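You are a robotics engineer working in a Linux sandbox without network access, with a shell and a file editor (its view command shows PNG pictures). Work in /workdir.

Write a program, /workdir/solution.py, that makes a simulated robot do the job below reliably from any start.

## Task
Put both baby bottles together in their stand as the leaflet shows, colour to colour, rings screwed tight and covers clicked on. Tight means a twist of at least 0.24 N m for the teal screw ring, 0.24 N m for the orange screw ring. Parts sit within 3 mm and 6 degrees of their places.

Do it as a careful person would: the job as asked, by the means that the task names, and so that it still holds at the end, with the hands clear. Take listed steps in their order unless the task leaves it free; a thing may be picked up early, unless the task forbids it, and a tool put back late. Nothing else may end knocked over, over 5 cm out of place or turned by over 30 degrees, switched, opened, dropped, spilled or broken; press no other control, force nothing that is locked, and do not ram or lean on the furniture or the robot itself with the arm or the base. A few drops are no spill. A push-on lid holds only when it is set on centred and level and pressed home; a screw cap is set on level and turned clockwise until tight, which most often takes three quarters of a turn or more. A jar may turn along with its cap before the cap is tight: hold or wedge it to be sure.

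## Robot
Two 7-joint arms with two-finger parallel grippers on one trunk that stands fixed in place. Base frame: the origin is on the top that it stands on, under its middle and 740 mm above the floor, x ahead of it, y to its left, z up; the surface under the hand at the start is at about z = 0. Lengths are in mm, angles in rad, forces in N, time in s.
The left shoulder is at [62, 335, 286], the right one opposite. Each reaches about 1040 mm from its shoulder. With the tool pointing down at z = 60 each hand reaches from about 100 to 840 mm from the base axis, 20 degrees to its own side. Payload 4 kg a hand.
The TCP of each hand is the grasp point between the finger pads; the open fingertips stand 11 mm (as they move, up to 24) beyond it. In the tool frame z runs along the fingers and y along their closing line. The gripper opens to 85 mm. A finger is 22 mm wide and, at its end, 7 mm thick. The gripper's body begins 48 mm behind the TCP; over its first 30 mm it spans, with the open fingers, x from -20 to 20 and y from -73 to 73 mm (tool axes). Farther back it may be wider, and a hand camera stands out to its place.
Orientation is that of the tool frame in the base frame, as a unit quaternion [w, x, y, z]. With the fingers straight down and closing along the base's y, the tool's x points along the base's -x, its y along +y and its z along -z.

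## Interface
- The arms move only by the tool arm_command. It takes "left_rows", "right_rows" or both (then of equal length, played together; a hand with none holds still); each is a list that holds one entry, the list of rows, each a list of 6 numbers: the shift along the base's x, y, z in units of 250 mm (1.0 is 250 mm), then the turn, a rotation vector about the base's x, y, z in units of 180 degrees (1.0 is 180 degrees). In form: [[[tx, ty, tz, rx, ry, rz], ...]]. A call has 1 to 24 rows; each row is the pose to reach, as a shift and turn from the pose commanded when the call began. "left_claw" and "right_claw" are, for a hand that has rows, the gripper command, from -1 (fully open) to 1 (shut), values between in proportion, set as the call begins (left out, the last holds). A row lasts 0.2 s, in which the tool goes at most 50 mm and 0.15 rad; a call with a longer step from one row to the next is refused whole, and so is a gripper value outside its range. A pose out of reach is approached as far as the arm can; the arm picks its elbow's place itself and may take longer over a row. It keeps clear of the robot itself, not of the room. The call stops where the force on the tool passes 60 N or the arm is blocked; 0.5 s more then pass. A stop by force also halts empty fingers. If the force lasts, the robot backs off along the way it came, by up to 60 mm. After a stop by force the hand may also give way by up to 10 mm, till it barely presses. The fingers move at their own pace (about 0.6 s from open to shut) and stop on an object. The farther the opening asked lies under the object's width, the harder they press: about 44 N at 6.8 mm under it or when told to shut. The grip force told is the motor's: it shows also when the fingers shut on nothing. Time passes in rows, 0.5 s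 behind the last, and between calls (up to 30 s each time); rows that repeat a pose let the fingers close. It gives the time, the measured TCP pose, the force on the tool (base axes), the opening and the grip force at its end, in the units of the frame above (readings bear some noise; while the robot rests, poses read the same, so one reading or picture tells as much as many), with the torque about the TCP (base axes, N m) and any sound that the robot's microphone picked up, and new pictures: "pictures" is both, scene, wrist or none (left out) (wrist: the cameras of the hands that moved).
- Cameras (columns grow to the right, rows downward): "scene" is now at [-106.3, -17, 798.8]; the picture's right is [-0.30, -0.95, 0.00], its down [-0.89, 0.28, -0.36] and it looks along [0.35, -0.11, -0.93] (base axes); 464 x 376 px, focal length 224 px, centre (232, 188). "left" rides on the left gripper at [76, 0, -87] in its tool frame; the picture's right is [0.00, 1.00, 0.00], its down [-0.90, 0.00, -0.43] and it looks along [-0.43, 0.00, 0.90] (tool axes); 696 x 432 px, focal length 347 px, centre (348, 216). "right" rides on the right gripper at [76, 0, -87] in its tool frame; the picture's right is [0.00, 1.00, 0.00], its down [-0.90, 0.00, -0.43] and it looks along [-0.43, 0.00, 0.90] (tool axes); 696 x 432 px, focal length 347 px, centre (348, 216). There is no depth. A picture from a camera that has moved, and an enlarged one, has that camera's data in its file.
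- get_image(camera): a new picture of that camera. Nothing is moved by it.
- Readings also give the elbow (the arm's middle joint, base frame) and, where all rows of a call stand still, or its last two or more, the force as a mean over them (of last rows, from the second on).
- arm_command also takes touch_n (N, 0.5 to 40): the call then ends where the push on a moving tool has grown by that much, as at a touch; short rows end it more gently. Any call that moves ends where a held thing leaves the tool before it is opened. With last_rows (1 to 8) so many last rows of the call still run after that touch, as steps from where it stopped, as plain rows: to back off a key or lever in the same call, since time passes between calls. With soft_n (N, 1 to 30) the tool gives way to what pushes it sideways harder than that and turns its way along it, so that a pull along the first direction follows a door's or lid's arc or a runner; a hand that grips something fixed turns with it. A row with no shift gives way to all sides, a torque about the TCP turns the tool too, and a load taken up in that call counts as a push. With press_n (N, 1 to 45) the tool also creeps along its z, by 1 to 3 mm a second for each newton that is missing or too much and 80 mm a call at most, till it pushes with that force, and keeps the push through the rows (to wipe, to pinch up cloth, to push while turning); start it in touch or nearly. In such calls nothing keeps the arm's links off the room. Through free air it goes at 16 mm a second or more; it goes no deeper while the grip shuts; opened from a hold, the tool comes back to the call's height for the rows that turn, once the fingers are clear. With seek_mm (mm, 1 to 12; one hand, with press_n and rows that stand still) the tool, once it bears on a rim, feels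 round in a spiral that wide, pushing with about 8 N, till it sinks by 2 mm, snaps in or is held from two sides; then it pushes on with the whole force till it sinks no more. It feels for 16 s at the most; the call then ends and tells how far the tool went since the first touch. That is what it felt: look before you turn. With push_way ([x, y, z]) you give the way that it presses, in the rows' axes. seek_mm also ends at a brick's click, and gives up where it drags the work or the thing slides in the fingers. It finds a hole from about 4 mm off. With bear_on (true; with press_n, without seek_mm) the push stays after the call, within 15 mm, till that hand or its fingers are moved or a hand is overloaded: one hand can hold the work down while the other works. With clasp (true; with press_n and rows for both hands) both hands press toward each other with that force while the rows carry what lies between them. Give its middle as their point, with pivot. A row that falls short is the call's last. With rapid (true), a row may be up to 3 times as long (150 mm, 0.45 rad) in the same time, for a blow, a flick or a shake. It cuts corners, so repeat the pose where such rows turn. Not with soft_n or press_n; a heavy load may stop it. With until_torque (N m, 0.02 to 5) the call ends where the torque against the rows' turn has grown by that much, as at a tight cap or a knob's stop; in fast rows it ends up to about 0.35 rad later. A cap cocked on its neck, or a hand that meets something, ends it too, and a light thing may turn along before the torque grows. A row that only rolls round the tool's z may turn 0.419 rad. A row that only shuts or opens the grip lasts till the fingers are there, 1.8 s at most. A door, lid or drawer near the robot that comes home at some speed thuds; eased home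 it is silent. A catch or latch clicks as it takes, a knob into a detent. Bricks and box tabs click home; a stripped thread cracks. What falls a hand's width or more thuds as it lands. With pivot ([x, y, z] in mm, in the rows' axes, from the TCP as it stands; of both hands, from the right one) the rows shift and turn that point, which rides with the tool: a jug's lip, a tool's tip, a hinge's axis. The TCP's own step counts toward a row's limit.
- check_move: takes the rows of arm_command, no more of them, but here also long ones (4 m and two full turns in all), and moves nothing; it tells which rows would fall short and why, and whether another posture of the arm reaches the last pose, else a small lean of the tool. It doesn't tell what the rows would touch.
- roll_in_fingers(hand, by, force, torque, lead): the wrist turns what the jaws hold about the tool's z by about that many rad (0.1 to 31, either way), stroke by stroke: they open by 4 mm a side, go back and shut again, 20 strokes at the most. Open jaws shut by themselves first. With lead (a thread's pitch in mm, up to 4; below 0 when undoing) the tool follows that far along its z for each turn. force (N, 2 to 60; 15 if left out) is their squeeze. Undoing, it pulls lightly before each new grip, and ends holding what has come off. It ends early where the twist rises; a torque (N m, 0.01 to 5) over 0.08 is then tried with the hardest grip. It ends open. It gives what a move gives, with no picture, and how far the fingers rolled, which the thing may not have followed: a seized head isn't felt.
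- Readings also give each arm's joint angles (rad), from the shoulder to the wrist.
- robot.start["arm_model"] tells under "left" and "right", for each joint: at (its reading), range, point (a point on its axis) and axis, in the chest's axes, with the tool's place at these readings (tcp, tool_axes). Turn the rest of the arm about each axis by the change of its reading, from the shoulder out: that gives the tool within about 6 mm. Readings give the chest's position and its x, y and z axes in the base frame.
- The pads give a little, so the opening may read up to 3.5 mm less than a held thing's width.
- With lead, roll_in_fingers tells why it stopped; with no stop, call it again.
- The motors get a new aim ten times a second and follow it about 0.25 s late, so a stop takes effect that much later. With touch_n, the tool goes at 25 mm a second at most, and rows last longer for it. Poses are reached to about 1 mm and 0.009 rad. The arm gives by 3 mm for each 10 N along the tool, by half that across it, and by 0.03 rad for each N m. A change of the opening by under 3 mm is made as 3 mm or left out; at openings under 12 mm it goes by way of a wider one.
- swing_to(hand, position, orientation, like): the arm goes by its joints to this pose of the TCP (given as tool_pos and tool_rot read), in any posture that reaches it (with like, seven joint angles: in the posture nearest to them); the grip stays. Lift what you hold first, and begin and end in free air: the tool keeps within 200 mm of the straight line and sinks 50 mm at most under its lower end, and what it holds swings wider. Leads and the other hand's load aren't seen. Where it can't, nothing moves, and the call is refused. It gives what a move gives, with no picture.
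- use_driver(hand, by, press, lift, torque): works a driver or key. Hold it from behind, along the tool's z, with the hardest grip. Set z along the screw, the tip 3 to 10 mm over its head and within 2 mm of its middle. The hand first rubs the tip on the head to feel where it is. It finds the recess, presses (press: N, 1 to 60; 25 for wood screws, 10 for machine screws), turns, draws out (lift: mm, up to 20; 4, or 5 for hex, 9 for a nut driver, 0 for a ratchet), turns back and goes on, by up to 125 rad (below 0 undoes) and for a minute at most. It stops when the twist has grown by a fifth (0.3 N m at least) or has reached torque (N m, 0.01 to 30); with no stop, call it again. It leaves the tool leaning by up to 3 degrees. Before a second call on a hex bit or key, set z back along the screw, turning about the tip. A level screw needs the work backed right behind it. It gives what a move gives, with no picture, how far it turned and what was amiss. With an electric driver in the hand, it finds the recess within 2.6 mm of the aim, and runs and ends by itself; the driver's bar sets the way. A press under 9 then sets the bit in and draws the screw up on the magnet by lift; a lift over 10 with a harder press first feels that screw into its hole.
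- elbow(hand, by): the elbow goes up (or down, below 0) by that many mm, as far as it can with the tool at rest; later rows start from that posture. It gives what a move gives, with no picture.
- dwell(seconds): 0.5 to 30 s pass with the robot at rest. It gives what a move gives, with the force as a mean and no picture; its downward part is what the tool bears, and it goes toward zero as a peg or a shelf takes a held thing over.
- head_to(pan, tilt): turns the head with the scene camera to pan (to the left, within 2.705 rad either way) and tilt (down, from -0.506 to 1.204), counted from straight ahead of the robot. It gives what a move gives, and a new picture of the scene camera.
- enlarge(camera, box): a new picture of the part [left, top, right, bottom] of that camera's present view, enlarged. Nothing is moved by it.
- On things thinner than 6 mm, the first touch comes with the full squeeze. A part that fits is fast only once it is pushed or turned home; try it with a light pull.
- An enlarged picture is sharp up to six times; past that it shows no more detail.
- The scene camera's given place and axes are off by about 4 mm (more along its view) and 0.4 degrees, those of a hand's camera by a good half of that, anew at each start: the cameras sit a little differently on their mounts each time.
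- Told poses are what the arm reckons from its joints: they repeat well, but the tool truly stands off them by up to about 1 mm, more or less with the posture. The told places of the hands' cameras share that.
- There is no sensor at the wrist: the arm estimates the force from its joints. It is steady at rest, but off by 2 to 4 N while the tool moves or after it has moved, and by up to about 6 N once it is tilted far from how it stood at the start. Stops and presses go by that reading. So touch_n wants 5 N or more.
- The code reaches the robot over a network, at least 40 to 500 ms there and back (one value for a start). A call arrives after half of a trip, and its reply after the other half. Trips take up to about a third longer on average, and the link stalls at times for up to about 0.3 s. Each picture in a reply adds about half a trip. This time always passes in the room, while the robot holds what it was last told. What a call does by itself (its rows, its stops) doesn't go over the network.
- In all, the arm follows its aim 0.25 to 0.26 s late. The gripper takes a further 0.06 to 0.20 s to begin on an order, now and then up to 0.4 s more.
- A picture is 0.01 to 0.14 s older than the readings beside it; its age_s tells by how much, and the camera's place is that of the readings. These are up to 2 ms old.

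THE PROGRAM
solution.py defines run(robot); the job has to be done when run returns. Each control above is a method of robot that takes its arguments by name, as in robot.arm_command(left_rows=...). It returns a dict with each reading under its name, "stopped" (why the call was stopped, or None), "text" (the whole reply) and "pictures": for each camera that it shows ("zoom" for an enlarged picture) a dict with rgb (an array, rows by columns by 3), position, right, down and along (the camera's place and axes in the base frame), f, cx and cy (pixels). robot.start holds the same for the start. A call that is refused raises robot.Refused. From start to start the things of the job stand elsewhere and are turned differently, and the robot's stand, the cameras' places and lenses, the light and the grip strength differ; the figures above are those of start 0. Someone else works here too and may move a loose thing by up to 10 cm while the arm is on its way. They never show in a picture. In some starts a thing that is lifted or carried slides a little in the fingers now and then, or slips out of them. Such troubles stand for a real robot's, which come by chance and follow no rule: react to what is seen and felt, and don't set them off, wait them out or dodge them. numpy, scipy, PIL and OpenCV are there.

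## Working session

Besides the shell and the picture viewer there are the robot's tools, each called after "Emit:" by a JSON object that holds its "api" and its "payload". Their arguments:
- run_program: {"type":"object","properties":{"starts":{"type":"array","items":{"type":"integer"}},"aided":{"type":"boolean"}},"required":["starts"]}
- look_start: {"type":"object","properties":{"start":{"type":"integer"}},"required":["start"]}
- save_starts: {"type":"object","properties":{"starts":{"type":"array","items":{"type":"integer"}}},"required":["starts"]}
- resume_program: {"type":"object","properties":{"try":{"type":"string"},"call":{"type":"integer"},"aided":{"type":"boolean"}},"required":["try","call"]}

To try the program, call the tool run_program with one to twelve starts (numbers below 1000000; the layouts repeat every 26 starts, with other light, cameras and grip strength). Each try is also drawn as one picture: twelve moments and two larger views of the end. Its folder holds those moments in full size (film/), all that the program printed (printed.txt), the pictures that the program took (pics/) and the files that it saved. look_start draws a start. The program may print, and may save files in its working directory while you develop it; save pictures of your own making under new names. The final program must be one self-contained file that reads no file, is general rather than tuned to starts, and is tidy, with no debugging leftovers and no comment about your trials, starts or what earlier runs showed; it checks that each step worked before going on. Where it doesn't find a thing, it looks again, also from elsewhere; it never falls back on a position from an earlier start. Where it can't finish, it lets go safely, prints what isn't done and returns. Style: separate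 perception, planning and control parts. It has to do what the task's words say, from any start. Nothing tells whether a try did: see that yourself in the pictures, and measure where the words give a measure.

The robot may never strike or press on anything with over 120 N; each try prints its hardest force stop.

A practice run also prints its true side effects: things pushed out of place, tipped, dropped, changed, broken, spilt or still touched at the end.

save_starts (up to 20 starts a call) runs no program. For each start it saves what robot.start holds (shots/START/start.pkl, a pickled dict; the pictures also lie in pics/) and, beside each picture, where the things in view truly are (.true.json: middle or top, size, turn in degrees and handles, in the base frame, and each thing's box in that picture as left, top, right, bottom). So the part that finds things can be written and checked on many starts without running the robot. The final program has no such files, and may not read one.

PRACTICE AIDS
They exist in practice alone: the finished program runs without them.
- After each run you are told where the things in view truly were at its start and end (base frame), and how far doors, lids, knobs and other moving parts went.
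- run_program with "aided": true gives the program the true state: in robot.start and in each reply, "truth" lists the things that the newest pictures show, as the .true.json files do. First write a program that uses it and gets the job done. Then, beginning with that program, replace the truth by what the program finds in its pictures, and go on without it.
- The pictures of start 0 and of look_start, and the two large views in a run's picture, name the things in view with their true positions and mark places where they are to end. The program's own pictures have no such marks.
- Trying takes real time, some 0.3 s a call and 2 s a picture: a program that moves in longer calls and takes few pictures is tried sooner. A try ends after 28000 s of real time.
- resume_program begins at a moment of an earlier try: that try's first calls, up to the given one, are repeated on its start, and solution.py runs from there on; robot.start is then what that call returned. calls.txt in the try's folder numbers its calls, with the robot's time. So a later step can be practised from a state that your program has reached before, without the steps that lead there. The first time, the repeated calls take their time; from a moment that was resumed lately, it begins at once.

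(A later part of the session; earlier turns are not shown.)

```bash
cd /workdir; cat src/c_perception.py
```

```text
# ======================================================================================================================
# Perception: the shapes are fitted to the edges in the pictures
# ======================================================================================================================

OPPONENT = np.array([[1 / 3, 1, 0], [1 / 3, -1, -1], [1 / 3, 0, 1]])  # brightness, red over green, blue over green
BRIGHT = np.array([1.6, 0, 0])
CONTRASTS = {  # of each thing to the table top, in those three channels
    ("bottle", None): (0.25, -0.12, 0.1), ("vent", None): (0.2, -0.58, 0.54), ("teat", None): (0.45, -0.14, -0.08),
    ("ring", "teal"): (0.1, -0.78, 0.25), ("ring", "orange"): (0.1, 0.23, -0.5), ("stand", None): (0.0, -0.22, 0.21),
    ("cover", "teal"): (0.23, -0.48, 0.21), ("cover", "orange"): (0.22, 0.055, -0.1), ("holder", None): (0.8, -0.17, 0.13),
    ("table", None): (-0.2, 0.18, -0.08),
}
CIRCLES = {  # bright edges on the upper face: radius (below 0 round a hole), height, x, and how far they show in colour
    "bottle": [(20, 106.3, 0, 0), (-17.9, 106.3, 0, 0)],
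    "stand": [(radius, 34, x, 0) for radius in (32.5, -29.6) for x in WELLS.values()],
    "ring": [(-14.9, 20.4, 0, 1)],
}

# How far a fit may move a thing: along and about the axes of a pivot.
ON_TABLE = (15, 15, 0.05, 0.001, 0.001, 0.3)
LEVEL = (10, 10, 0.02, 0.001, 0.001, 0.001)
UPRIGHT = (10, 10, 10, 0.001, 0.001, 0.001)
ANY_WAY = (5, 5, 5, 0.02, 0.02, 0.001)


class View:
    """A picture with its camera."""

    def __init__(self, picture, robot=(), correction=ORIGIN):
        self.eye = np.array(picture["position"]) + correction
        self.axes = Rotation.from_matrix(np.c_[picture["right"], picture["down"], picture["along"]]).as_matrix()
        self.f, self.centre = picture["f"], np.array([picture["cx"], picture["cy"]]) - 0.5
        self.rgb = cv2.GaussianBlur(picture["rgb"].astype(np.float32), (0, 0), 0.7)
        self.colour = cv2.transform(np.log(self.rgb + 12), OPPONENT.T)
        self.level = cv2.GaussianBlur(self.rgb, (0, 0), 5)
        self.robot = list(robot)  # convex pieces that hide what is behind them
        self.held = []  # convex pieces that are in front of all else

    def project(self, points):
        local = (points - self.eye) @ self.axes
        return np.clip(self.centre + self.f * local[..., :2] / np.maximum(local[..., 2:], 1), -30000, 30000)

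    def depth(self, points):
        return (points - self.eye) @ self.axes[:, 2]

    def covered(self, pieces, margin=0):
        """A mask of the outlines of convex pieces."""
        mask = np.zeros(self.rgb.shape[:2], np.uint8)
        for piece in pieces:
            if self.depth(piece).max() > 10:
                hull = cv2.convexHull(self.project(piece).round().astype(np.int32))
                cv2.fillConvexPoly(mask, hull, 1)
                cv2.polylines(mask, [hull], True, 1, 2 * margin + 1)
        return mask

    def free(self, things=(), before=None):
        """A mask of what neither the robot nor the things hide; of these only what is nearer than a point counts."""
        pieces = self.robot + [piece for thing in things for piece in thing.pieces()]
        if before is not None:
            pieces = [piece for piece in pieces if self.range(piece.mean(axis=0)) < self.range(before)]
        return 1 - self.covered(self.held + pieces, 2)

    def frames(self, thing):
        """Whether a thing is wholly in front of the camera and some of it in the picture."""
        return self.depth(np.concatenate(thing.pieces())).min() > 15 and self.covered(thing.pieces()).sum() > 100

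    def range(self, point):
        return np.linalg.norm(point - self.eye)

    def read(self, image, pixels):
        """The values of an image at the pixels, which are 0 outside of it."""
        grid = pixels.astype(np.float32).reshape(len(pixels), -1, 2)
        return cv2.remap(image, grid, None, cv2.INTER_LINEAR).reshape(pixels.shape[:-1] + image.shape[2:])


def mosaic(tiles):
    """Joins enlarged pictures of one view."""
    f = tiles[0]["f"]
    scales = [f / tile["f"] for tile in tiles]
    corners = np.array([-scale * np.array([tile["cx"], tile["cy"]]) for tile, scale in zip(tiles, scales)])
    origin = corners.min(axis=0)
    size = (corners.max(axis=0) - origin + tiles[0]["rgb"].shape[1::-1]).astype(int)
    rgb = np.zeros((size[1], size[0], 3), np.uint8)
    for tile, scale, corner in zip(tiles, scales, corners):
        warp = np.c_[scale * np.eye(2), corner - origin + (scale - 1) / 2]
        cv2.warpAffine(tile["rgb"], warp, tuple(size), rgb, borderMode=cv2.BORDER_TRANSPARENT)
    return {**tiles[0], "rgb": rgb, "cx": -origin[0], "cy": -origin[1]}


def windows(view, table):
    """The parts of the picture that, enlarged, show the table in enough detail."""
    mask = view.covered([np.r_[piece, piece + 60 * Z] for piece in table.pieces()])
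    left, top, width, height = cv2.boundingRect(mask)
    size = (np.array(mask.shape[::-1]) * view.f / 680).astype(int)
    xs, ys = (np.linspace(start, start + max(0, span - step), int(span / (step - 2)) + 1).astype(int)
              for start, span, step in zip((left, top), (width, height), size))
    return [(x, y, x + size[0], y + size[1]) for x in xs for y in ys if mask[y:y + size[1], x:x + size[0]].mean() > 0.02]


def contrast(thing):
    return np.array(CONTRASTS.get((thing.kind, thing.colour)) or CONTRASTS[thing.kind, None])


def tint(thing):
    """The weights that make a change of colour 1 if it is the thing's contrast."""
    weights = contrast(thing) / np.square([0.35, 0.06, 0.06])
    return weights / (weights @ contrast(thing))


class Outline:
    """Points on the edges that a thing shows, with their normals in the picture and the change of colour across them."""

    def __init__(self, view, thing):
        self.view, pieces = view, thing.pieces()
        spacing = np.linalg.norm(np.ptp(np.concatenate(pieces), axis=0)) / 45
        loops = [piece[cv2.convexHull(view.project(piece).astype(np.float32), returnPoints=False)[:, 0]] for piece in pieces]
        hulls = [self.sides(loop) for loop in loops]
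        found = []
        for loop, hull in zip(loops, hulls):
            points, normals = self.walk(loop, spacing)
            outer = np.ones(len(points), bool)
            for inward, offsets in (other for other in hulls if other is not hull):
                outer &= (view.project(points) @ inward.T - offsets).max(axis=1) > 0.7
            found.append((points[outer], normals[outer], np.tile(tint(thing), (outer.sum(), 1))))
        outer = sum(len(points) for points, _, _ in found)
        for radius, height, x, share in CIRCLES.get(thing.kind, ()):
            loop = apply(thing.pose, circle(abs(radius), height, x))
            if unit(view.eye - loop[0]) @ thing.pose[:3, 2] > 0.25:
                points, normals = self.walk(loop[::-1], spacing)
                found.append((points, normals * np.sign(radius), np.tile(share * tint(thing) + BRIGHT, (len(points), 1))))
        self.points, self.normals, self.tints = (np.concatenate(column) for column in zip(*found))
        blur = (np.arange(len(self.points)) < outer) * (3.0 if thing.kind == "bottle" else 0)
        self.halves = np.maximum(1.1, blur * view.f / view.range(thing.middle()))

    def sides(self, loop):
        """The outward normals and the offsets of a convex loop's sides in the picture."""
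        pixels = self.view.project(loop)
        normals = unit((np.roll(pixels, -1, axis=0) - pixels) @ [[0, -1], [1, 0]])
        return normals, (normals * pixels).sum(axis=1)

    def walk(self, loop, spacing):
        steps = np.roll(loop, -1, axis=0) - loop
        lengths = np.linalg.norm(np.cross(steps, unit(loop - self.view.eye)), axis=1)
        ends = np.cumsum(lengths)
        at = np.arange(spacing / 2, ends[-1], spacing)
        side = np.searchsorted(ends, at)
        return loop[side] + steps[side] * (1 - (ends[side] - at) / lengths[side])[:, None], self.sides(loop)[0][side]

    def steps(self, pixels, half=0.0):
        """How strongly the colour changes as it should, across the edges at pixels of the shape (points, places, 2)."""
        across = (np.maximum(half, self.halves)[:, None] * self.normals)[:, None]
        change = self.view.read(self.view.rgb, pixels - across) - self.view.read(self.view.rgb, pixels + across)
        change /= self.view.read(self.view.level, pixels) + 12
        return np.maximum(np.einsum("npc,nc->np", change, self.tints @ OPPONENT.T), 0)


@dataclass
class Match:
    pose: np.ndarray
    score: float  # the share of the edges in sight that the picture bears out
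    shown: float  # the share of the edges that are in sight

    def holds(self):
        return self.shown > 0.25 and self.score > 0.46 + 0.2 * max(0, 1 - self.shown / 0.6)

    def fails(self):
        return self.shown > 0.5 and not self.holds()

    def worth(self):
        return self.score * min(1, self.shown + 0.35)


def in_sight(view, free, pixels):
    inside = np.all((pixels > 2) & (pixels < np.array(free.shape[::-1]) - 3), axis=-1)
    return inside & (view.read(free, pixels) > 0)


def scan(view, thing, free, shifts):
    """The best matches of a thing on a grid of shifts."""
    outline, flat = Outline(view, thing), shifts.reshape(-1, 3)
    pixels = view.project(outline.points[:, None] + flat)
    half = 0.6 * np.linalg.norm(flat[1] - flat[0]) * view.f / view.range(thing.middle())
    sight = in_sight(view, free, pixels)
    sums = (np.minimum(outline.steps(pixels, half) / 0.6, 1) * sight).sum(axis=0)
    scores = sums / (sight.sum(axis=0) + 0.15 * len(sight)) - 0.03 * np.linalg.norm(flat, axis=1) / np.abs(flat).max()
    peaks = np.flatnonzero(scores == ndimage.maximum_filter(scores.reshape(shifts.shape[:2]), 3).ravel())
    return [Match(moved(thing.pose, flat[i]), scores[i], sight[:, i].mean()) for i in peaks[np.argsort(-scores[peaks])[:3]]]


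def fit(view, thing, free, slack, pivot=None):
    """Draws a thing onto the edges next to its own."""
    pivot = frame(thing.middle()) if pivot is None else pivot
    local, change, offsets = np.linalg.inv(pivot) @ thing.pose, np.zeros(6), np.arange(-8.0, 9)
    prior = 1 / np.square(slack)
    for spread in (3.5, 2.5, 2, 1.5, 1.2, 1.2, 1.2, 0):
        pose = pivot @ frame(change[:3], Rotation.from_rotvec(change[3:]).as_matrix()) @ local
        outline = Outline(view, replace(thing, pose=pose))
        pixels = view.project(outline.points)
        sight = in_sight(view, free, pixels)
        steps = outline.steps(pixels[:, None] + offsets[:, None] * outline.normals[:, None]) * sight[:, None]
        if not spread or sight.sum() < 8:
            return Match(pose, np.minimum(steps[:, 8] / 0.35, 1).sum() / max(8, sight.sum()), sight.mean())
        votes = steps**2 * np.exp(-offsets**2 / (2 * spread**2))
        misses = votes @ offsets / (votes.sum(axis=1) + 1e-6)
        weights = np.minimum(votes.sum(axis=1) / 0.2, 1) / (1 + (misses / spread)**2) * 150 / len(pixels)
        rays = np.c_[outline.normals, -((pixels - view.centre) * outline.normals).sum(axis=1) / view.f]
        pulls = (rays * view.f / np.maximum(view.depth(outline.points), 1)[:, None]) @ view.axes.T @ pivot[:3, :3]
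        arms = (outline.points - pivot[:3, 3]) @ pivot[:3, :3] - change[:3]
        jac = np.c_[pulls, np.cross(arms, pulls)]
        change += np.linalg.solve((jac.T * weights) @ jac + np.diag(prior), jac.T @ (weights * misses) - prior * change)


def locate(view, thing, free, poses, reach, slack, pivot=None):
    """The best match of a thing near one of the poses. It is sought within reach, level or in the pivot's x-z plane."""
    pixel = view.range(Thing(thing.kind, poses[0]).middle()) / view.f
    poses = [pose for pose in poses if view.frames(Thing(thing.kind, pose))]
    while poses and reach > 2.2 * pixel:
        step = max(reach / 7.01, min(1.5 * pixel, reach / 2.01))
        shifts = plane_grid(ORIGIN, reach, step)
        shifts = shifts if pivot is None else shifts[..., [0, 2, 1]] @ pivot[:3, :3].T
        rough = [match for pose in poses for match in scan(view, replace(thing, pose=pose), free, shifts)]
        rough = sorted(rough, key=Match.worth, reverse=True)[:4]
        poses, reach = [match.pose for match in rough if match.worth() >= 0.8 * rough[0].worth()], step
    return max((fit(view, replace(thing, pose=pose), free, slack, pivot) for pose in poses), key=Match.worth,
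               default=Match(thing.pose, 0, 0))


def plane_grid(centre, half, step):
    ticks = step * np.arange(-(half // step), half // step + 1)
    x, y = np.meshgrid(centre[0] + ticks, centre[1] + ticks)
    return np.stack([x, y, np.zeros_like(x)], axis=-1)


def wood_votes(view):
    """An image that is 1 where the picture has the colour of the table top, -1 where not, and 0 where it is hidden."""
    red, free = np.log((view.rgb[..., 0] + 1) / (view.rgb[..., 1] + 1)), view.free()
    pixels = view.project(plane_grid((300, 0), 250, 10))
    wood, room = np.median(view.read(red, pixels)[view.read(free, pixels) > 0]), np.percentile(red, 45)
    return np.where(red > (wood + room) / 2, 1, -1).astype(np.float32) * free


def find_table(view, votes):
    """The table, with x along its length."""
    def best(angles, step):
        found = []
        for angle in angles:
            pose = turn(Z, angle)
            grid = apply(pose, plane_grid(450 * pose[0, :3], 1100, step))
            weighted = view.read(votes, view.project(grid)) / np.maximum(view.depth(grid) / 1000, 0.5)**3
            size = (round(TABLE[0] / step), round(TABLE[1] / step))
            sums = cv2.boxFilter(weighted, -1, size, borderType=cv2.BORDER_CONSTANT)
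            found.append((sums.max(), angle, frame(grid.reshape(-1, 3)[np.argmax(sums)]) @ pose))
        return max(found, key=lambda option: option[0])[1:]

    angle, _ = best(np.radians(np.arange(0, 180, 5)), 20)
    return Thing("table", best(angle + np.radians(np.arange(-4, 4.1, 0.5)), 5)[1])


def find_leaflet(view, votes, table):
    """The leaflet, where it best explains what covers the table top."""
    gains = np.where(votes > 0, -1, -votes * view.covered(table.pieces()))

    def gain(place):
        leaflet = Thing("leaflet", table.pose @ frame([*place[:2], 0]) @ turn(Z, place[2] + np.pi * (place[1] < 0)))
        return (view.covered(leaflet.pieces()) * gains).sum(), tuple(place), leaflet

    best = max(gain((x, y, 0)) for x in range(-400, 401, 50) for y in (-300, -240, -180, 180, 240, 300))
    for step in (24, 12, 12, 6):
        best = max(gain(place) for place in best[1] + box((-step, 0, step), (-step, 0, step), (-step / 200, 0, step / 200)))
    return best[2]


class TableMap:
    """The table top as a view shows it from near enough, in its contrast to the bare wood."""
    STEP = 4

    def __init__(self, view, table, known):
        x, y = np.meshgrid(*(np.arange(-length / 2 + 10, length / 2 - 10, self.STEP) for length in TABLE))
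        self.view, self.points = view, apply(table.pose, np.stack([x, y, 0 * x], axis=-1))
        pixels, ranges = view.project(self.points), np.linalg.norm(self.points - view.eye, axis=-1)
        self.open = (ranges < 2.3 * min(view.f, view.eye[2])) & in_sight(view, view.free(known), pixels)
        colour = view.read(view.colour, pixels)
        self.wood = np.median(colour[self.open], axis=0) if self.open.any() else ORIGIN
        self.contrast = colour - self.wood

    def smoothed(self, values, size):
        sums, weights = (cv2.GaussianBlur((image * self.open).astype(np.float32), (0, 0), size / self.STEP) for image in (values, 1))
        return sums / (weights + 0.05)

    def spots(self, thing):
        """The places where the thing's colour stands out most from what is round it, at the height of its middle."""
        size = min(np.ptp(np.concatenate(SHAPES[thing.kind]), axis=0)[:2])
        shade = np.clip(self.contrast @ tint(thing), -1.5, 1.5) * (unlikeness(self.contrast, contrast(thing)) < 4)
        relief = (self.smoothed(shade, 0.3 * size) - self.smoothed(shade, size)) * self.open
        peaks = (relief > 0.13) & (relief == ndimage.maximum_filter(relief, int(size / self.STEP)))
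        points = self.points[peaks][np.argsort(-relief[peaks])[:10]]
        return points + (self.view.eye - points) * thing.middle()[2] / self.view.eye[2]


def unlikeness(seen, usual):
    spread = 0.02 + 0.3 * np.linalg.norm(usual[1:])
    return np.linalg.norm((seen - usual) / (0.45, spread, spread), axis=-1)


def star_colour(inside):
    """The colour of a bottle's stars, from the colours within its outline; None if they do not tell."""
    _, teal, orange = np.median(inside, axis=0) - np.percentile(inside, 1, axis=0)
    return "teal" if teal > max(0.13, 1.2 * orange) else "orange" if orange > max(0.24, 2.8 * teal) else None


def reversed_ends(view, stand, free):
    """Whether the stand's plate plainly shows its fuller corners at what is thought to be its rounder end."""
    corners = view.project(apply(stand.pose, box((-81, 81), (-33, 33), (3,))))
    sight = in_sight(view, free & (1 - view.covered(stand.pieces()[1:], 1)), corners).reshape(2, 2)
    chroma = contrast(stand) * (0, 1, 1)
    plate = (view.read(view.colour, corners) @ chroma / (chroma @ chroma)).reshape(2, 2)
    if sight.any(axis=1).all(): SEEN.append(('ends', round(plate[1, sight[1]].mean() - plate[0, sight[0]].mean(), 2)))
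    return sight.any(axis=1).all() and plate[1, sight[1]].mean() - plate[0, sight[0]].mean() > 0.4


def identify(view, thing, spot, tilt, free):
    """The best match at a spot of a thing that lies at a tilt."""
    count = 24 if thing.kind in ("vent", "stand") else 12 if 0 < tilt < 3 else 1
    poses = [resting(thing.kind, turn(Z, heading) @ turn(Y, tilt)) for heading in np.arange(count) * 2 * np.pi / count]
    poses = [moved(pose, (spot - Thing(thing.kind, pose).middle()) * (1, 1, 0)) for pose in poses]
    return locate(view, replace(thing, pose=poses[0]), free, poses, max(20, 0.3 * np.ptp(np.concatenate(SHAPES[thing.kind]), axis=0).max()), ON_TABLE)


def discover(view, table, known, wanted, tipped):
    """Things of the wanted kinds that a view shows on the table, the surest first. Some may overlap."""
    top, found = TableMap(view, table, known), []
    for kind, colour in dict.fromkeys((thing.kind, thing.colour if thing.kind != "bottle" else None) for thing in wanted):
        for spot in top.spots(Thing(kind, resting(kind, np.eye(4)), colour)):
            free = view.free(known, spot)
            for tilt in RESTS[kind][:None if tipped else 1]:
                match = identify(view, Thing(kind, None, colour), spot, tilt, free)
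                thing = Thing(kind, match.pose, colour)
                inside = view.colour[(view.covered(thing.pieces()) & free) > 0]
                if match.holds() and len(inside):
                    off_colour = unlikeness(np.median(inside, axis=0) - top.wood, contrast(thing))
                    thing.colour = star_colour(inside) if kind == "bottle" else colour
                    merit = match.worth() - 0.2 * max(0, off_colour - 0.8) + 0.1 * (kind == "bottle" and thing.colour is not None)
                    LOG.append((thing, match, tilt == RESTS[kind][0], off_colour, merit))
                    if merit > 0.58:
                        found.append((merit - 0.25 * (tilt != RESTS[kind][0]), thing))
    return [thing for _, thing in sorted(found, key=lambda pair: -pair[0])]


class Eyes:
    """Keeps the world in line with the pictures."""

    def __init__(self, world):
        self.world = world
        self.corrections = {"left": ORIGIN, "right": ORIGIN}  # of the hand cameras' places, in the tool frame

    def hand_view(self, picture, robot, side, tool, width):
        view = View(picture, robot, tool[:3, :3] @ self.corrections[side])
        view.held = [apply(tool, piece) for piece in finger_pieces(width)]
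        return view

    def calibrate(self, side, thing, views, tools):
        """Corrects a hand camera's place so that a thing, seen as the wrist rolls, stands still and on the table."""
        matches = [locate(view, thing, self.free(view, thing), [thing.pose], 12, UPRIGHT) for view in views]
        seen = np.concatenate([match.pose[:3, 3] for match in matches])
        terms = np.concatenate([np.c_[np.eye(3)[:, :2], -tool[:3, :3]] for tool in tools])
        solution = np.linalg.lstsq(terms, seen, rcond=None)[0]
        good = all(match.score > 0.7 and match.shown > 0.6 for match in matches) and np.abs(terms @ solution - seen).max() < 1.5
        DEBUG('calibrate', side, thing, solution.round(2), (terms @ solution - seen).round(2), [(round(m.score, 2), round(m.shown, 2)) for m in matches])
        if good:
            self.corrections[side] = self.corrections[side] + solution[2:]
        return good

    def room(self, view):
        """Finds the table and the leaflet. The table stands in a corner: behind the leaflet and on its right."""
        votes = wood_votes(view)
        table = find_table(view, votes)
        leaflet = find_leaflet(view, votes, table)
        for _ in range(2):
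            table.pose = fit(view, table, view.free([leaflet]), (30, 30, 0.1, 0.001, 0.001, 0.03)).pose
        self.world.things = [leaflet] + [thing for thing in self.world.things if thing.kind != "leaflet"]
        self.world.table, facing = table, leaflet.pose[:3, 0] + leaflet.pose[:3, 1]
        self.world.edges = [(normal, table.pose[:3, 3] @ normal + length / 2, normal @ facing > 0)
                            for axis, length in zip(table.pose[:3, :2].T, TABLE) for normal in (axis, -axis)]



    def free(self, view, thing):
        """A mask of the picture where nothing else hides a thing or can be taken for it."""
        others = [other for other in self.world.things if other is not thing
                  and not (thing.well and other.well == thing.well and other.kind in ("bottle", "vent"))]
        alike = [piece for other in others if (thing.kind, other.kind, other.colour) == ("cover", "ring", thing.colour)
                 for piece in other.pieces()]
        return view.free(others, thing.middle()) & (1 - view.covered(alike, 3))

    def refit(self, view, thing):
        """Seeks a thing close to where it is thought to be."""
        if view.range(thing.middle()) > 2 * view.f:
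            return Match(thing.pose, 0, 0)
        free = self.free(view, thing)
        match = locate(view, thing, free, [thing.pose], 12 if thing.well else 20, LEVEL if thing.well else ON_TABLE)
        if thing.kind == "stand" and match.holds() and not any(other.well for other in self.world.things):
            match.pose = match.pose @ turn(Z, np.pi * reversed_ends(view, replace(thing, pose=match.pose), free))
        SEEN.append((str(thing), thing.well, round(match.score, 2), round(match.shown, 2), round(distance(match.pose, thing.pose), 1)))
        return match

    def review(self, view):
        """Measures the things on the table anew and seeks the lost ones. Gives those that the view shows."""
        seen = []
        for thing in [thing for thing in self.world.things if thing.kind in RESTS and not thing.well]:
            match = self.refit(view, thing)
            if match.holds():
                self.world.move(thing, match.pose)
                seen.append(thing)
            elif match.fails():
                self.world.lose(thing)
        while self.world.lost and (found := self.retrieve(view)):
            seen += found
        return seen

    def retrieve(self, view):
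        """Takes lost things that the view shows back into the world."""
        world, found, taken = self.world, [], view.covered([])
        wanted = [thing for thing in world.lost if not thing.well]
        for new in discover(view, world.table, world.things, wanted, world.upset):
            mask = view.covered(new.pieces())
            alike = [thing for thing in wanted if thing not in found and thing.kind == new.kind and new.colour in (None, thing.colour)]
            if len({thing.colour for thing in alike}) == 1 and (mask & taken).sum() < 0.1 * mask.sum():
                found.append(min(alike, key=lambda thing: distance(thing.pose, new.pose)))
                world.regain(found[-1], new.pose)
                taken |= mask
        return found

    def on_stand(self, view, well):
        """Measures anew where a well and what it holds stand. Gives False if the view shows that something is gone."""
        world, stand = self.world, self.world.all("stand")[0]
        base = self.refit(view, stand)
        if base.holds() and (distance(base.pose, stand.pose) > 5 or not world.mounted(well)):
            world.move(stand, base.pose)
        tops = {colour: self.refit(view, world.mounted(colour)[-1]) for colour in COLOURS if world.mounted(colour)}
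        for colour, match in tops.items():
            if match.holds():
                world.move_stack(colour, match.pose[:3, 3])
        if tops.get(well, base).fails():
            world.lose(world.mounted(well)[-1] if base.holds() else stand)
            self.review(view)
            return False
        return True

    def in_hand(self, view, part, tool, width):
        """Measures a held part, which may have slid in the fingers. Gives False if the view does not show it there."""
        soft = part.kind in ("teat", "cover")
        squeeze = tool @ np.diag([1, min(1, (width + 0.5) / FITTINGS[part.kind].width) if soft else 1, 1, 1]) @ np.linalg.inv(tool)
        held, free = replace(part, pose=squeeze @ part.pose), self.free(view, part)
        long = part.kind in ("bottle", "vent")
        poses = [tool @ turn(Y, pitch) @ np.linalg.inv(tool) @ held.pose for pitch in (np.arange(-0.4, 0.41, 0.1) if long else [0])]
        still = fit(view, held, free, (2, 1, 0.02, 0.001, 0.001, 0.001), tool)
        slid = locate(view, held, free, poses, 12, (5, 1, 5, 0.05 if long else 0.001, 0.2 if long else 0.001, 0.05 if long else 0.001), tool)
        changed = distance(still.pose, held.pose) > 1.8 or distance(slid.pose, still.pose) > 4.5 or slid.score > still.score + 0.12
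        match = slid if changed and slid.score > still.score - 0.03 else still
        SEEN.append(('held ' + str(part), match is slid, round(still.score, 2), round(slid.score, 2), round(match.shown, 2), round(distance(still.pose, held.pose), 1), round(distance(slid.pose, still.pose), 1)))
        if match.holds():
            part.pose = match.pose @ np.linalg.inv(held.pose) @ part.pose
        view.held += part.pieces()
        return match.holds()

    def set_on(self, view, part):
        """Measures how a part sits that has just been let go. Gives False if the view does not show it there."""
        match = locate(view, part, self.free(view, part), [part.pose, moved(part.pose, 7 * Z)], 8, UPRIGHT if part.kind == "cover" else ANY_WAY)
        SEEN.append(('set ' + str(part), round(match.score, 2), round(match.shown, 2), (match.pose - part.pose)[:3, 3].round(1).tolist(), round(tilt_of(match.pose), 2)))
        if match.holds():
            part.pose = match.pose
        return not match.fails()
```

```bash
cd /workdir; cat src/f_job.py
```

```text
# ======================================================================================================================
# The job
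# ======================================================================================================================

TIGHT = 0.24  # N m
ATTEMPTS = 6


def aimed(tool, hold, goal):
    """The tool pose, turned as little as need be, that brings a held part's origin and axis to those of the goal."""
    rot = rot_between((tool @ hold)[:3, 2], goal[:3, 2]) @ tool[:3, :3]
    return frame(goal[:3, 3] - rot @ hold[:3, 3], rot)


class Job:
    def __init__(self, robot):
        self.link, self.world = Link(robot), World()
        self.eyes = Eyes(self.world)
        arms = {side: ArmModel(model, robot.start["chest position"]) for side, model in robot.start["arm_model"].items()}
        self.hands = {side: Hand(self.link, side, arm) for side, arm in arms.items()}
        self.planner = Planner(arms, self.world, lambda side: self.hands[side].joints)

    def run(self):
        if self.attempt(self.survey):
            self.assemble()
        for holder in self.world.all("holder"):
            self.attempt(self.slide_home, holder)
        for hand in self.hands.values():
            self.recover(hand)
            self.attempt(self.park, hand)
        left = [f"the {kind} of the {well} bottle" for kind, well in self.world.open_steps()]
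        print("Not done: " + ", ".join(left) if left else "Both bottles are put together.")

    def report(self, text):
        print(f"{self.link.readings['clock']:.0f} s: {text}")

    def attempt(self, action, *arguments):
        try:
            action(*arguments)
            return True
        except Trouble as trouble:
            self.report(trouble)
            return False

    def assemble(self):
        tried = []
        while (steps := self.world.open_steps()) and tried.count(steps[0]) < ATTEMPTS:
            tried.append(steps[0])
            if not self.attempt(self.step, *steps[0]):
                self.world.upset = True
                for hand in self.hands.values():
                    self.recover(hand)

    def step(self, kind, well):
        self.search()
        part = next((thing for thing in self.world.mounted(well) if thing.kind == kind), None)
        if not part or not self.seated(part):
            part = self.bring(kind, well, part)
        if kind == "ring":
            if part.pose[2, 3] > RING_TIGHT + 2:
                self.screw(part)
            self.tighten(part)
        if kind == "cover":
            self.click(part)
        part.done = True
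        self.report(f"the {kind} of the {well} bottle is in place")

    # ---- Looking

    def robot_pieces(self, hands=True):
        return MAST_PIECES + [piece for hand in self.hands.values() for piece in hand.arm.pieces(hand.joints)[:None if hands else -4]]

    def look(self, hand):
        """A view from a hand's camera, in which the hand's load is measured anew."""
        view = self.eyes.hand_view(self.link.picture(hand.side), self.robot_pieces(False), hand.side, hand.pose, hand.width)
        if hand.load:
            hand.load.pose = hand.pose @ hand.hold
            if not self.eyes.in_hand(view, hand.load, hand.pose, hand.width):
                raise Trouble(f"the {hand.load} is no longer in the {hand.side} hand")
            hand.hold = np.linalg.inv(hand.pose) @ hand.load.pose
        return view

    def overview(self):
        """Goes over the table with the head's camera. Gives the things that it shows."""
        for hand in self.hands.values():
            self.park(hand)
        view = View(self.link.picture("scene"), self.robot_pieces())
        if not self.world.all("stand"):
            self.eyes.room(view)
        tiles = [self.link.picture("scene", window) for window in windows(view, self.world.table)]
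        return self.eyes.review(View(mosaic(tiles), view.robot))

    def look_at(self, place):
        lookout = self.planner.lookout(place)
        if lookout:
            self.go(self.hands[lookout[0]], lookout[1])
            self.eyes.review(self.look(self.hands[lookout[0]]))

    def look_round(self, places):
        for place in places:
            if self.world.missing():
                self.attempt(self.look_at, place)

    def sweep(self):
        """Goes over the table with the hands' cameras for as long as anything is missing."""
        places = apply(self.world.table.pose, box((-450, -150, 150, 450), (-260, 0, 260), (0,)))
        for thing in self.world.missing()[:1]:
            self.look_round(sorted(places, key=lambda place: np.linalg.norm(place - thing.middle())))
        if self.world.missing():
            raise Trouble("not found: " + ", ".join(map(str, self.world.missing())))

    def survey(self):
        self.eyes.room(View(self.link.readings["pictures"]["scene"], self.robot_pieces()))
        self.overview()
        self.sweep()
        for hand in self.hands.values():
            any(self.attempt(self.calibrate, hand, *option) for option in self.planner.roll_overs(hand.side))
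        self.search()
        self.look_at(self.world.all("stand")[0].middle())

    def calibrate(self, hand, thing, postures):
        views, tools = [], []
        for q in postures:
            self.go(hand, q)
            views.append(self.look(hand))
            tools.append(hand.pose)
        self.eyes.review(views[0])
        if not self.eyes.calibrate(hand.side, thing, views, tools):
            raise Trouble(f"the {hand.side} camera's views of the {thing} do not agree")

    def search(self):
        """Finds again what is missing. What the head's camera finds is checked from close by."""
        self.look_round([thing.middle() for thing in self.world.missing()])
        sought = self.world.missing()
        if sought:
            glimpsed = [thing for thing in self.overview() if thing in sought]
            for thing in glimpsed:
                self.world.lose(thing)
            self.look_round([thing.middle() for thing in glimpsed])
            self.sweep()

    def check_stand(self, hand, well):
        """Measures a well and what it holds from where a hand is."""
        if not self.eyes.on_stand(self.look(hand), well):
            raise Trouble(f"the stand or the top of its {well} bottle is not where it was")

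    # ---- Moving about

    def travel(self, hand, q):
        space = self.planner.space(hand.side)
        way = space.path(hand.joints, q, hand.balls(), self.planner.rng)
        if not way:
            raise Trouble(f"no free path for the {hand.side} arm")
        for posture in way:
            try:
                hand.swing(posture)
            except Trouble:
                g = space.gaps(np.linspace(hand.joints, posture, 9), hand.balls())
                DEBUG('SWING', hand.side, hand.joints.tolist(), posture.round(3).tolist(), self.hands[self.planner.other(hand.side)].joints.tolist(), g[:, -21:].min(axis=1).round(), g[:, 1:5].min(axis=1).round())
                raise

    def park(self, hand):
        rest = self.planner.rest(hand.side)
        if np.abs(hand.joints - rest).max() > 0.15:
            self.travel(hand, rest)

    def go(self, hand, q):
        """Travels to a posture once the other arm is out of the way."""
        self.park(self.hands[self.planner.other(hand.side)])
        self.travel(hand, q)

    def clear_way(self, hand, goal, close):
        """Whether the tool can go straight to the goal."""
        space = self.planner.space(hand.side, close=close)
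        return np.isfinite(space.track(hand.joints[None], hand.pose[None], goal[None], hand_balls(hand.width))[1][0])

    def withdraw(self, hand):
        """Takes a hand out from among the things, straight up or back along its fingers."""
        if hand.pose[2, 3] < 190:
            goals = [moved(hand.pose, 70 * Z), backed(hand.pose, 60), moved(hand.pose, 35 * Z)]
            q, miss = hand.arm.follow(np.tile(hand.joints, (3, 1)), np.array(goals), 8)
            hand.glide(goals[np.argmax((miss < 2) & (hand.arm.room(q) > 0.03))], step=15)

    def recover(self, hand):
        """Frees a hand after trouble: what it still holds goes back on the table."""
        if hand.load:
            self.attempt(self.withdraw, hand)
            if self.attempt(self.look, hand):
                self.attempt(self.put_down, hand)
        if hand.load or hand.width < 60:
            if hand.load:
                self.world.lose(hand.load)
            hand.load = None
            self.attempt(hand.grip, min(85, hand.width + 16))
        self.attempt(self.withdraw, hand)

    # ---- Taking and setting down

    def bring(self, kind, well, part=None):
        """Mounts a part, by way of a handier place on the table if no one grasp will do."""
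        for _ in range(6):
            self.search()
            candidates = [part] if part and part.well else self.world.loose(kind, well)
            grasps = [(self.planner.direct(thing, well), thing) for thing in candidates]
            direct = sorted((pair for pair in grasps if pair[0]), key=lambda pair: pair[0].cost)
            grasp, thing = direct[0] if direct else (self.planner.relay(candidates[0], well), candidates[0])
            if not grasp and not self.planner.failed:
                grasp, thing = self.planner.make_room(thing, well) or (None, thing)
            if not grasp:
                self.planner.failed.clear()
                raise Trouble(f"no way to take the {thing}")
            hand = self.hands[grasp.side]
            if self.take(hand, thing, grasp):
                if direct and self.mount(hand, well):
                    return thing
                self.put_down(hand, well)
        raise Trouble(f"the {kind} has not reached its place yet")

    def take(self, hand, part, grasp):
        """Grips and lifts a part. Gives False, with nothing touched, if it is not as the grasp was planned for."""
        planned = part.pose @ grasp.tool
        self.planner.failed.add(grasp.key)
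        hand.grip(grasp.opening)
        self.go(hand, grasp.posture)
        for stand_off in (HOVER / 2, 0):
            view = self.look(hand)
            seen = part in self.eyes.review(view) or (part.well and self.eyes.set_on(view, part))
            tool = part.pose @ grasp.tool
            if not seen or np.abs(tool - planned)[:3, :3].max() > 0.3 or distance(tool, planned) > (30 if stand_off else 8):
                if seen:
                    self.planner.failed.discard(grasp.key)
                hand.glide(backed(hand.pose, 0 if stand_off else HOVER / 2))
                return False
            if not self.clear_way(hand, tool, [part] + self.world.mounted(part.well or "")):
                raise Trouble(f"the way to the {part} is not clear")
            planned = tool
            if hand.glide(backed(tool, stand_off), step=20 if stand_off else 5, touch=None if stand_off else 9):
                raise Trouble(f"the hand met something on its way to the {part}")
        hand.settle(tool)
        if grasp.shove is not None:
            part.home = part.pose[:3, 3]
            hand.grip(grasp.squeeze)
            hand.glide(moved(tool, grasp.shove), step=4, touch=9)
            hand.grip(grasp.opening)
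            part.pose = moved(part.pose, (hand.pose - tool)[:3, 3] * (1, 1, 0))
            hand.glide(backed(hand.pose, HOVER), step=15)
            self.eyes.review(self.look(hand))
            return False
        hand.grip(grasp.squeeze)
        if not hand.grips:
            raise Trouble(f"the fingers missed the {part}")
        hand.load, hand.hold, part.well = part, grasp.hold, None
        self.world.things.remove(part)
        self.planner.failed.discard(grasp.key)
        hand.glide(moved(hand.pose, grasp.lift * Z), step=15)
        self.look(hand)
        return True

    def mount(self, hand, well):
        """Sets the held part on its bottle. Gives False, still holding it, if it cannot be done with this hold."""
        part, entry = hand.load, FITTINGS[hand.load.kind].entry

        def aim(height):
            """The tool pose that holds the part so high over its seat, or no lower than where it is let go."""
            seat = self.world.seat(part.kind, well)
            lowest = distance(release_pose(seat, part.kind, hand.hold), seat)
            return aimed(hand.pose, hand.hold, moved(seat, max(height, lowest) * Z))

        for _ in range(3):
            tools, costs, looks = self.planner.mountings(hand.side, part, hand.hold, well)
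            if not len(tools):
                return False
            best = np.argmin(costs + self.planner.effort(hand.side, looks))
            self.go(hand, looks[best])
            self.check_stand(hand, well)
            if distance(aim(0), tools[best]) < 25 and self.clear_way(hand, aim(entry + 12), self.world.mounted(well)):
                break
        else:
            return False
        for height in (entry + 12, min(entry + 6, 24)):
            if hand.glide(aim(height), step=15, touch=9 if height < entry else None):
                raise Trouble(f"the {part} met something on its way in")
            self.check_stand(hand, well)
            hand.settle(aim(height))
        hand.glide(moved(aim(0), -0.7 * Z), step=3, touch=6)
        self.let_go(hand)
        part.pose, part.well = self.world.seat(part.kind, well), well
        hand.glide(moved(hand.pose, 35 * Z), step=15)
        if not self.eyes.set_on(self.look(hand), part):
            self.world.lose(part)
        hand.glide(moved(hand.pose, 25 * Z), step=20)
        if not self.seated(part):
            raise Trouble(f"the {part} does not sit right")
        return True

    def put_down(self, hand, well=None):
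        part = hand.load
        lying = resting(part.kind, hand.pose @ hand.hold)
        found = self.planner.set_down(hand.side, part, hand.hold, lying, well)
        found = found or self.planner.set_down(hand.side, part, hand.hold, lying)
        if not found:
            raise Trouble(f"no place to set the {part} down")
        tool, posture = found
        goal = tool @ hand.hold
        self.go(hand, posture)
        self.eyes.review(self.look(hand))
        tool = aimed(hand.pose, hand.hold, goal)
        hand.glide(moved(tool, 42 * Z))
        if not self.clear_way(hand, moved(tool, 3 * Z), []):
            raise Trouble(f"the place for the {part} is not clear")
        hand.glide(tool, step=5, touch=6)
        self.let_go(hand)
        part.pose = resting(part.kind, part.pose)
        hand.glide(moved(hand.pose, 42 * Z), step=15)
        hand.glide(backed(hand.pose, HOVER))
        self.eyes.review(self.look(hand))

    def slide_home(self, thing):
        grasp = thing.home is not None and self.planner.slide(thing, thing.home - thing.pose[:3, 3])
        if grasp:
            self.take(self.hands[grasp.side], thing, grasp)

    def let_go(self, hand):
        hand.load.pose = hand.pose @ hand.hold
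        hand.grip(max(hand.width, FITTINGS[hand.load.kind].width) + 14)
        self.world.things.append(hand.load)
        hand.load = None

    def seated(self, part):
        """Whether a part, as last seen, sits on what lies under it."""
        if not part.well:
            return False
        under = [thing for thing in self.world.mounted(part.well) if ORDER.index(thing.kind) < ORDER.index(part.kind)]
        centre = under[-1].pose[:3, 3] if under else apply(self.world.all("stand")[0].pose, WELLS[part.well] * X[None])[0]
        height = part.pose[2, 3] - FITTINGS[part.kind].seat
        return np.linalg.norm((part.middle() - centre)[:2]) < 4 and tilt_of(part.pose) < 0.12 and -8 < height < 4

    # ---- Screwing and clicking

    def come_over(self, part, height, width, opening):
        """Brings a hand straight above a mounted part. Gives the hand and its pose with the fingertips at the height."""
        for _ in range(3):
            options = self.planner.from_above(part, height, width, opening)[:30]
            if not options:
                break
            if part.kind == "ring":
                rolls = [sum(self.planner.free_roll(side, q, part.well)) for side, _, q in options]
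                options = [option for option, roll in zip(options, rolls) if roll > 0.8 * max(rolls)]
            side, tool, q = options[0]
            hand = self.hands[side]
            hand.grip(max(opening, 64))
            self.go(hand, q)
            self.check_stand(hand, part.well)
            goal = frame(part.pose[:3, 3]) @ pinch(height, width, 0)
            if distance(goal, tool) < 15:
                return hand, frame(goal[:3, 3], tool[:3, :3])
        raise Trouble(f"no hand can come over the {part}")

    def roll(self, hand, angle, place):
        """Turns an open hand clockwise about the vertical, and brings it upright to the place."""
        heading = np.arctan2(-hand.pose[1, 0], -hand.pose[0, 0])
        for share in np.linspace(0, 1, int(abs(angle) / 2.8) + 2)[1:]:
            hand.glide(frame(place) @ turn(Z, heading - share * angle) @ DOWN)

    def screw(self, ring):
        """Runs a ring down its thread, stroke by stroke, with the fingertips pressing on its ledge."""
        hand, tool = self.come_over(ring, RING_LEDGE, 48.4, 64)
        if hand.glide(moved(tool, 4 * Z), step=5, touch=9):
            raise Trouble("the hand met something on its way to the ring")
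        place, tight = tool[:3, 3], tool[2, 3] + RING_TIGHT - ring.pose[2, 3]
        record = [(0.0, place[2])]  # the angle turned and the tool's height

        def home():
            turned, height = record[-1]
            earlier = [before for angle, before in record[1:] if angle < turned - 1.6]
            return turned > 18 or (earlier and earlier[-1] - height < 0.5 and height < tight + 1.5)

        while not home():
            back, forth = self.planner.free_roll(hand.side, hand.joints, ring.well)
            if back + forth < 0.5:
                raise Trouble("no room to turn the ring")
            self.roll(hand, -back, place + 4 * Z)
            self.roll(hand, 0, place + 1.5 * Z)
            hand.grip(0)
            if not 44 < hand.width < 56:
                raise Trouble("the fingers missed the ring")
            stopped, count = hand.press(10), int(back + forth) + 1
            for _ in range(count):
                if not stopped and not home():
                    stopped = hand.screw((back + forth) / count, 10 if record[-1][0] < 2.5 else 20, place)
                    record.append((record[-1][0] + (back + forth) / count, hand.pose[2, 3]))
            place = np.r_[place[:2], hand.pose[2, 3]]
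            hand.grip(62)
            hand.ease_off(20)
            DEBUG('stroke', np.round(record, 1).tolist(), tight)
            if stopped:
                raise Trouble(stopped)
        self.roll(hand, 0, place + 50 * Z)
        ring.pose = moved(ring.pose, (place[2] - tool[2, 3]) * Z)
        self.eyes.set_on(self.look(hand), ring)
        if abs(ring.pose[2, 3] - RING_TIGHT) > 2.5 or tilt_of(ring.pose) > 0.1:
            raise Trouble(f"the {ring} has not run down its thread")

    @contextmanager
    def around(self, reach, thing):
        """Has a hand stand open round a mounted thing, and takes it out again afterwards."""
        hand, before = self.hands[reach.side], thing.pose[:3, 3]
        hand.grip(70)
        self.travel(hand, reach.outside)
        self.check_stand(hand, thing.well)
        if np.linalg.norm(thing.pose[:3, 3] - before) > 10:
            raise Trouble("the stand has been moved")
        far, near, tool = moved(np.array(reach.poses), (thing.pose[:3, 3] - before) * (1, 1, 0))
        try:
            hand.glide(near, step=20)
            if hand.glide(tool, step=5, touch=9):
                raise Trouble(f"the hand met something on its way to the {thing}")
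            hand.settle(tool)
            yield hand
        finally:
            hand.grip(70)
            hand.glide(near, step=15)
            hand.glide(far)
            self.park(hand)

    def tighten(self, ring):
        """Twists a ring while the other hand holds the bottle and measures the twist."""
        bottle = self.world.mounted(ring.well)[0]
        reaches = self.planner.twisting(bottle, ring)
        if not reaches:
            raise Trouble(f"no way to hold the {bottle} and twist its ring")
        self.park(self.hands[reaches[1].side])
        with self.around(reaches[0], bottle) as holder:
            holder.grip(30)
            with self.around(reaches[1], ring) as turner:
                start, idle, most = turner.pose, holder.torque(5), 0
                for _ in range(12):
                    turner.grip(0)
                    if not (holder.grips and turner.grips):
                        raise Trouble(f"the hands missed the {bottle} or its ring")
                    for _ in range(4):
                        if most < 2 * TIGHT and not turner.twist(SWEEP / 4, ring.pose[:3, 3]):
                            most = max(most, holder.torque(3) - idle)
                            DEBUG('twist', round(most, 2), idle, holder.reading('torque'), turner.reading('torque'), holder.reading('ft_force'), holder.reading('grip_force'), turner.reading('grip_force'), holder.width, turner.width)
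                    if most > 1.4 * TIGHT:
                        print(f"The {ring} took a twist of {most:.2f} N m.")
                        return
                    turner.grip(66)
                    turner.settle(start)
        raise Trouble(f"the {ring} took only {most:.2f} N m")

    def click(self, cover):
        """Presses a cover home with the shut fingers."""
        hand, tool = self.come_over(cover, 47, 0, 0)
        hand.grip(0)
        hand.glide(moved(tool, 10 * Z), step=20)
        hand.glide(moved(tool, -5 * Z), step=3, touch=6)
        hand.press(25, rows=8)
        top = hand.pose[2, 3] - finger_tip(0)
        hand.ease_off(25)
        hand.glide(moved(tool, 50 * Z))
        DEBUG('click', top, self.link.heard)
        if top > FITTINGS["cover"].seat + 47 + 1.5:
            raise Trouble(f"the {cover} has not clicked home")


def run(robot):
    Job(robot).run()
```

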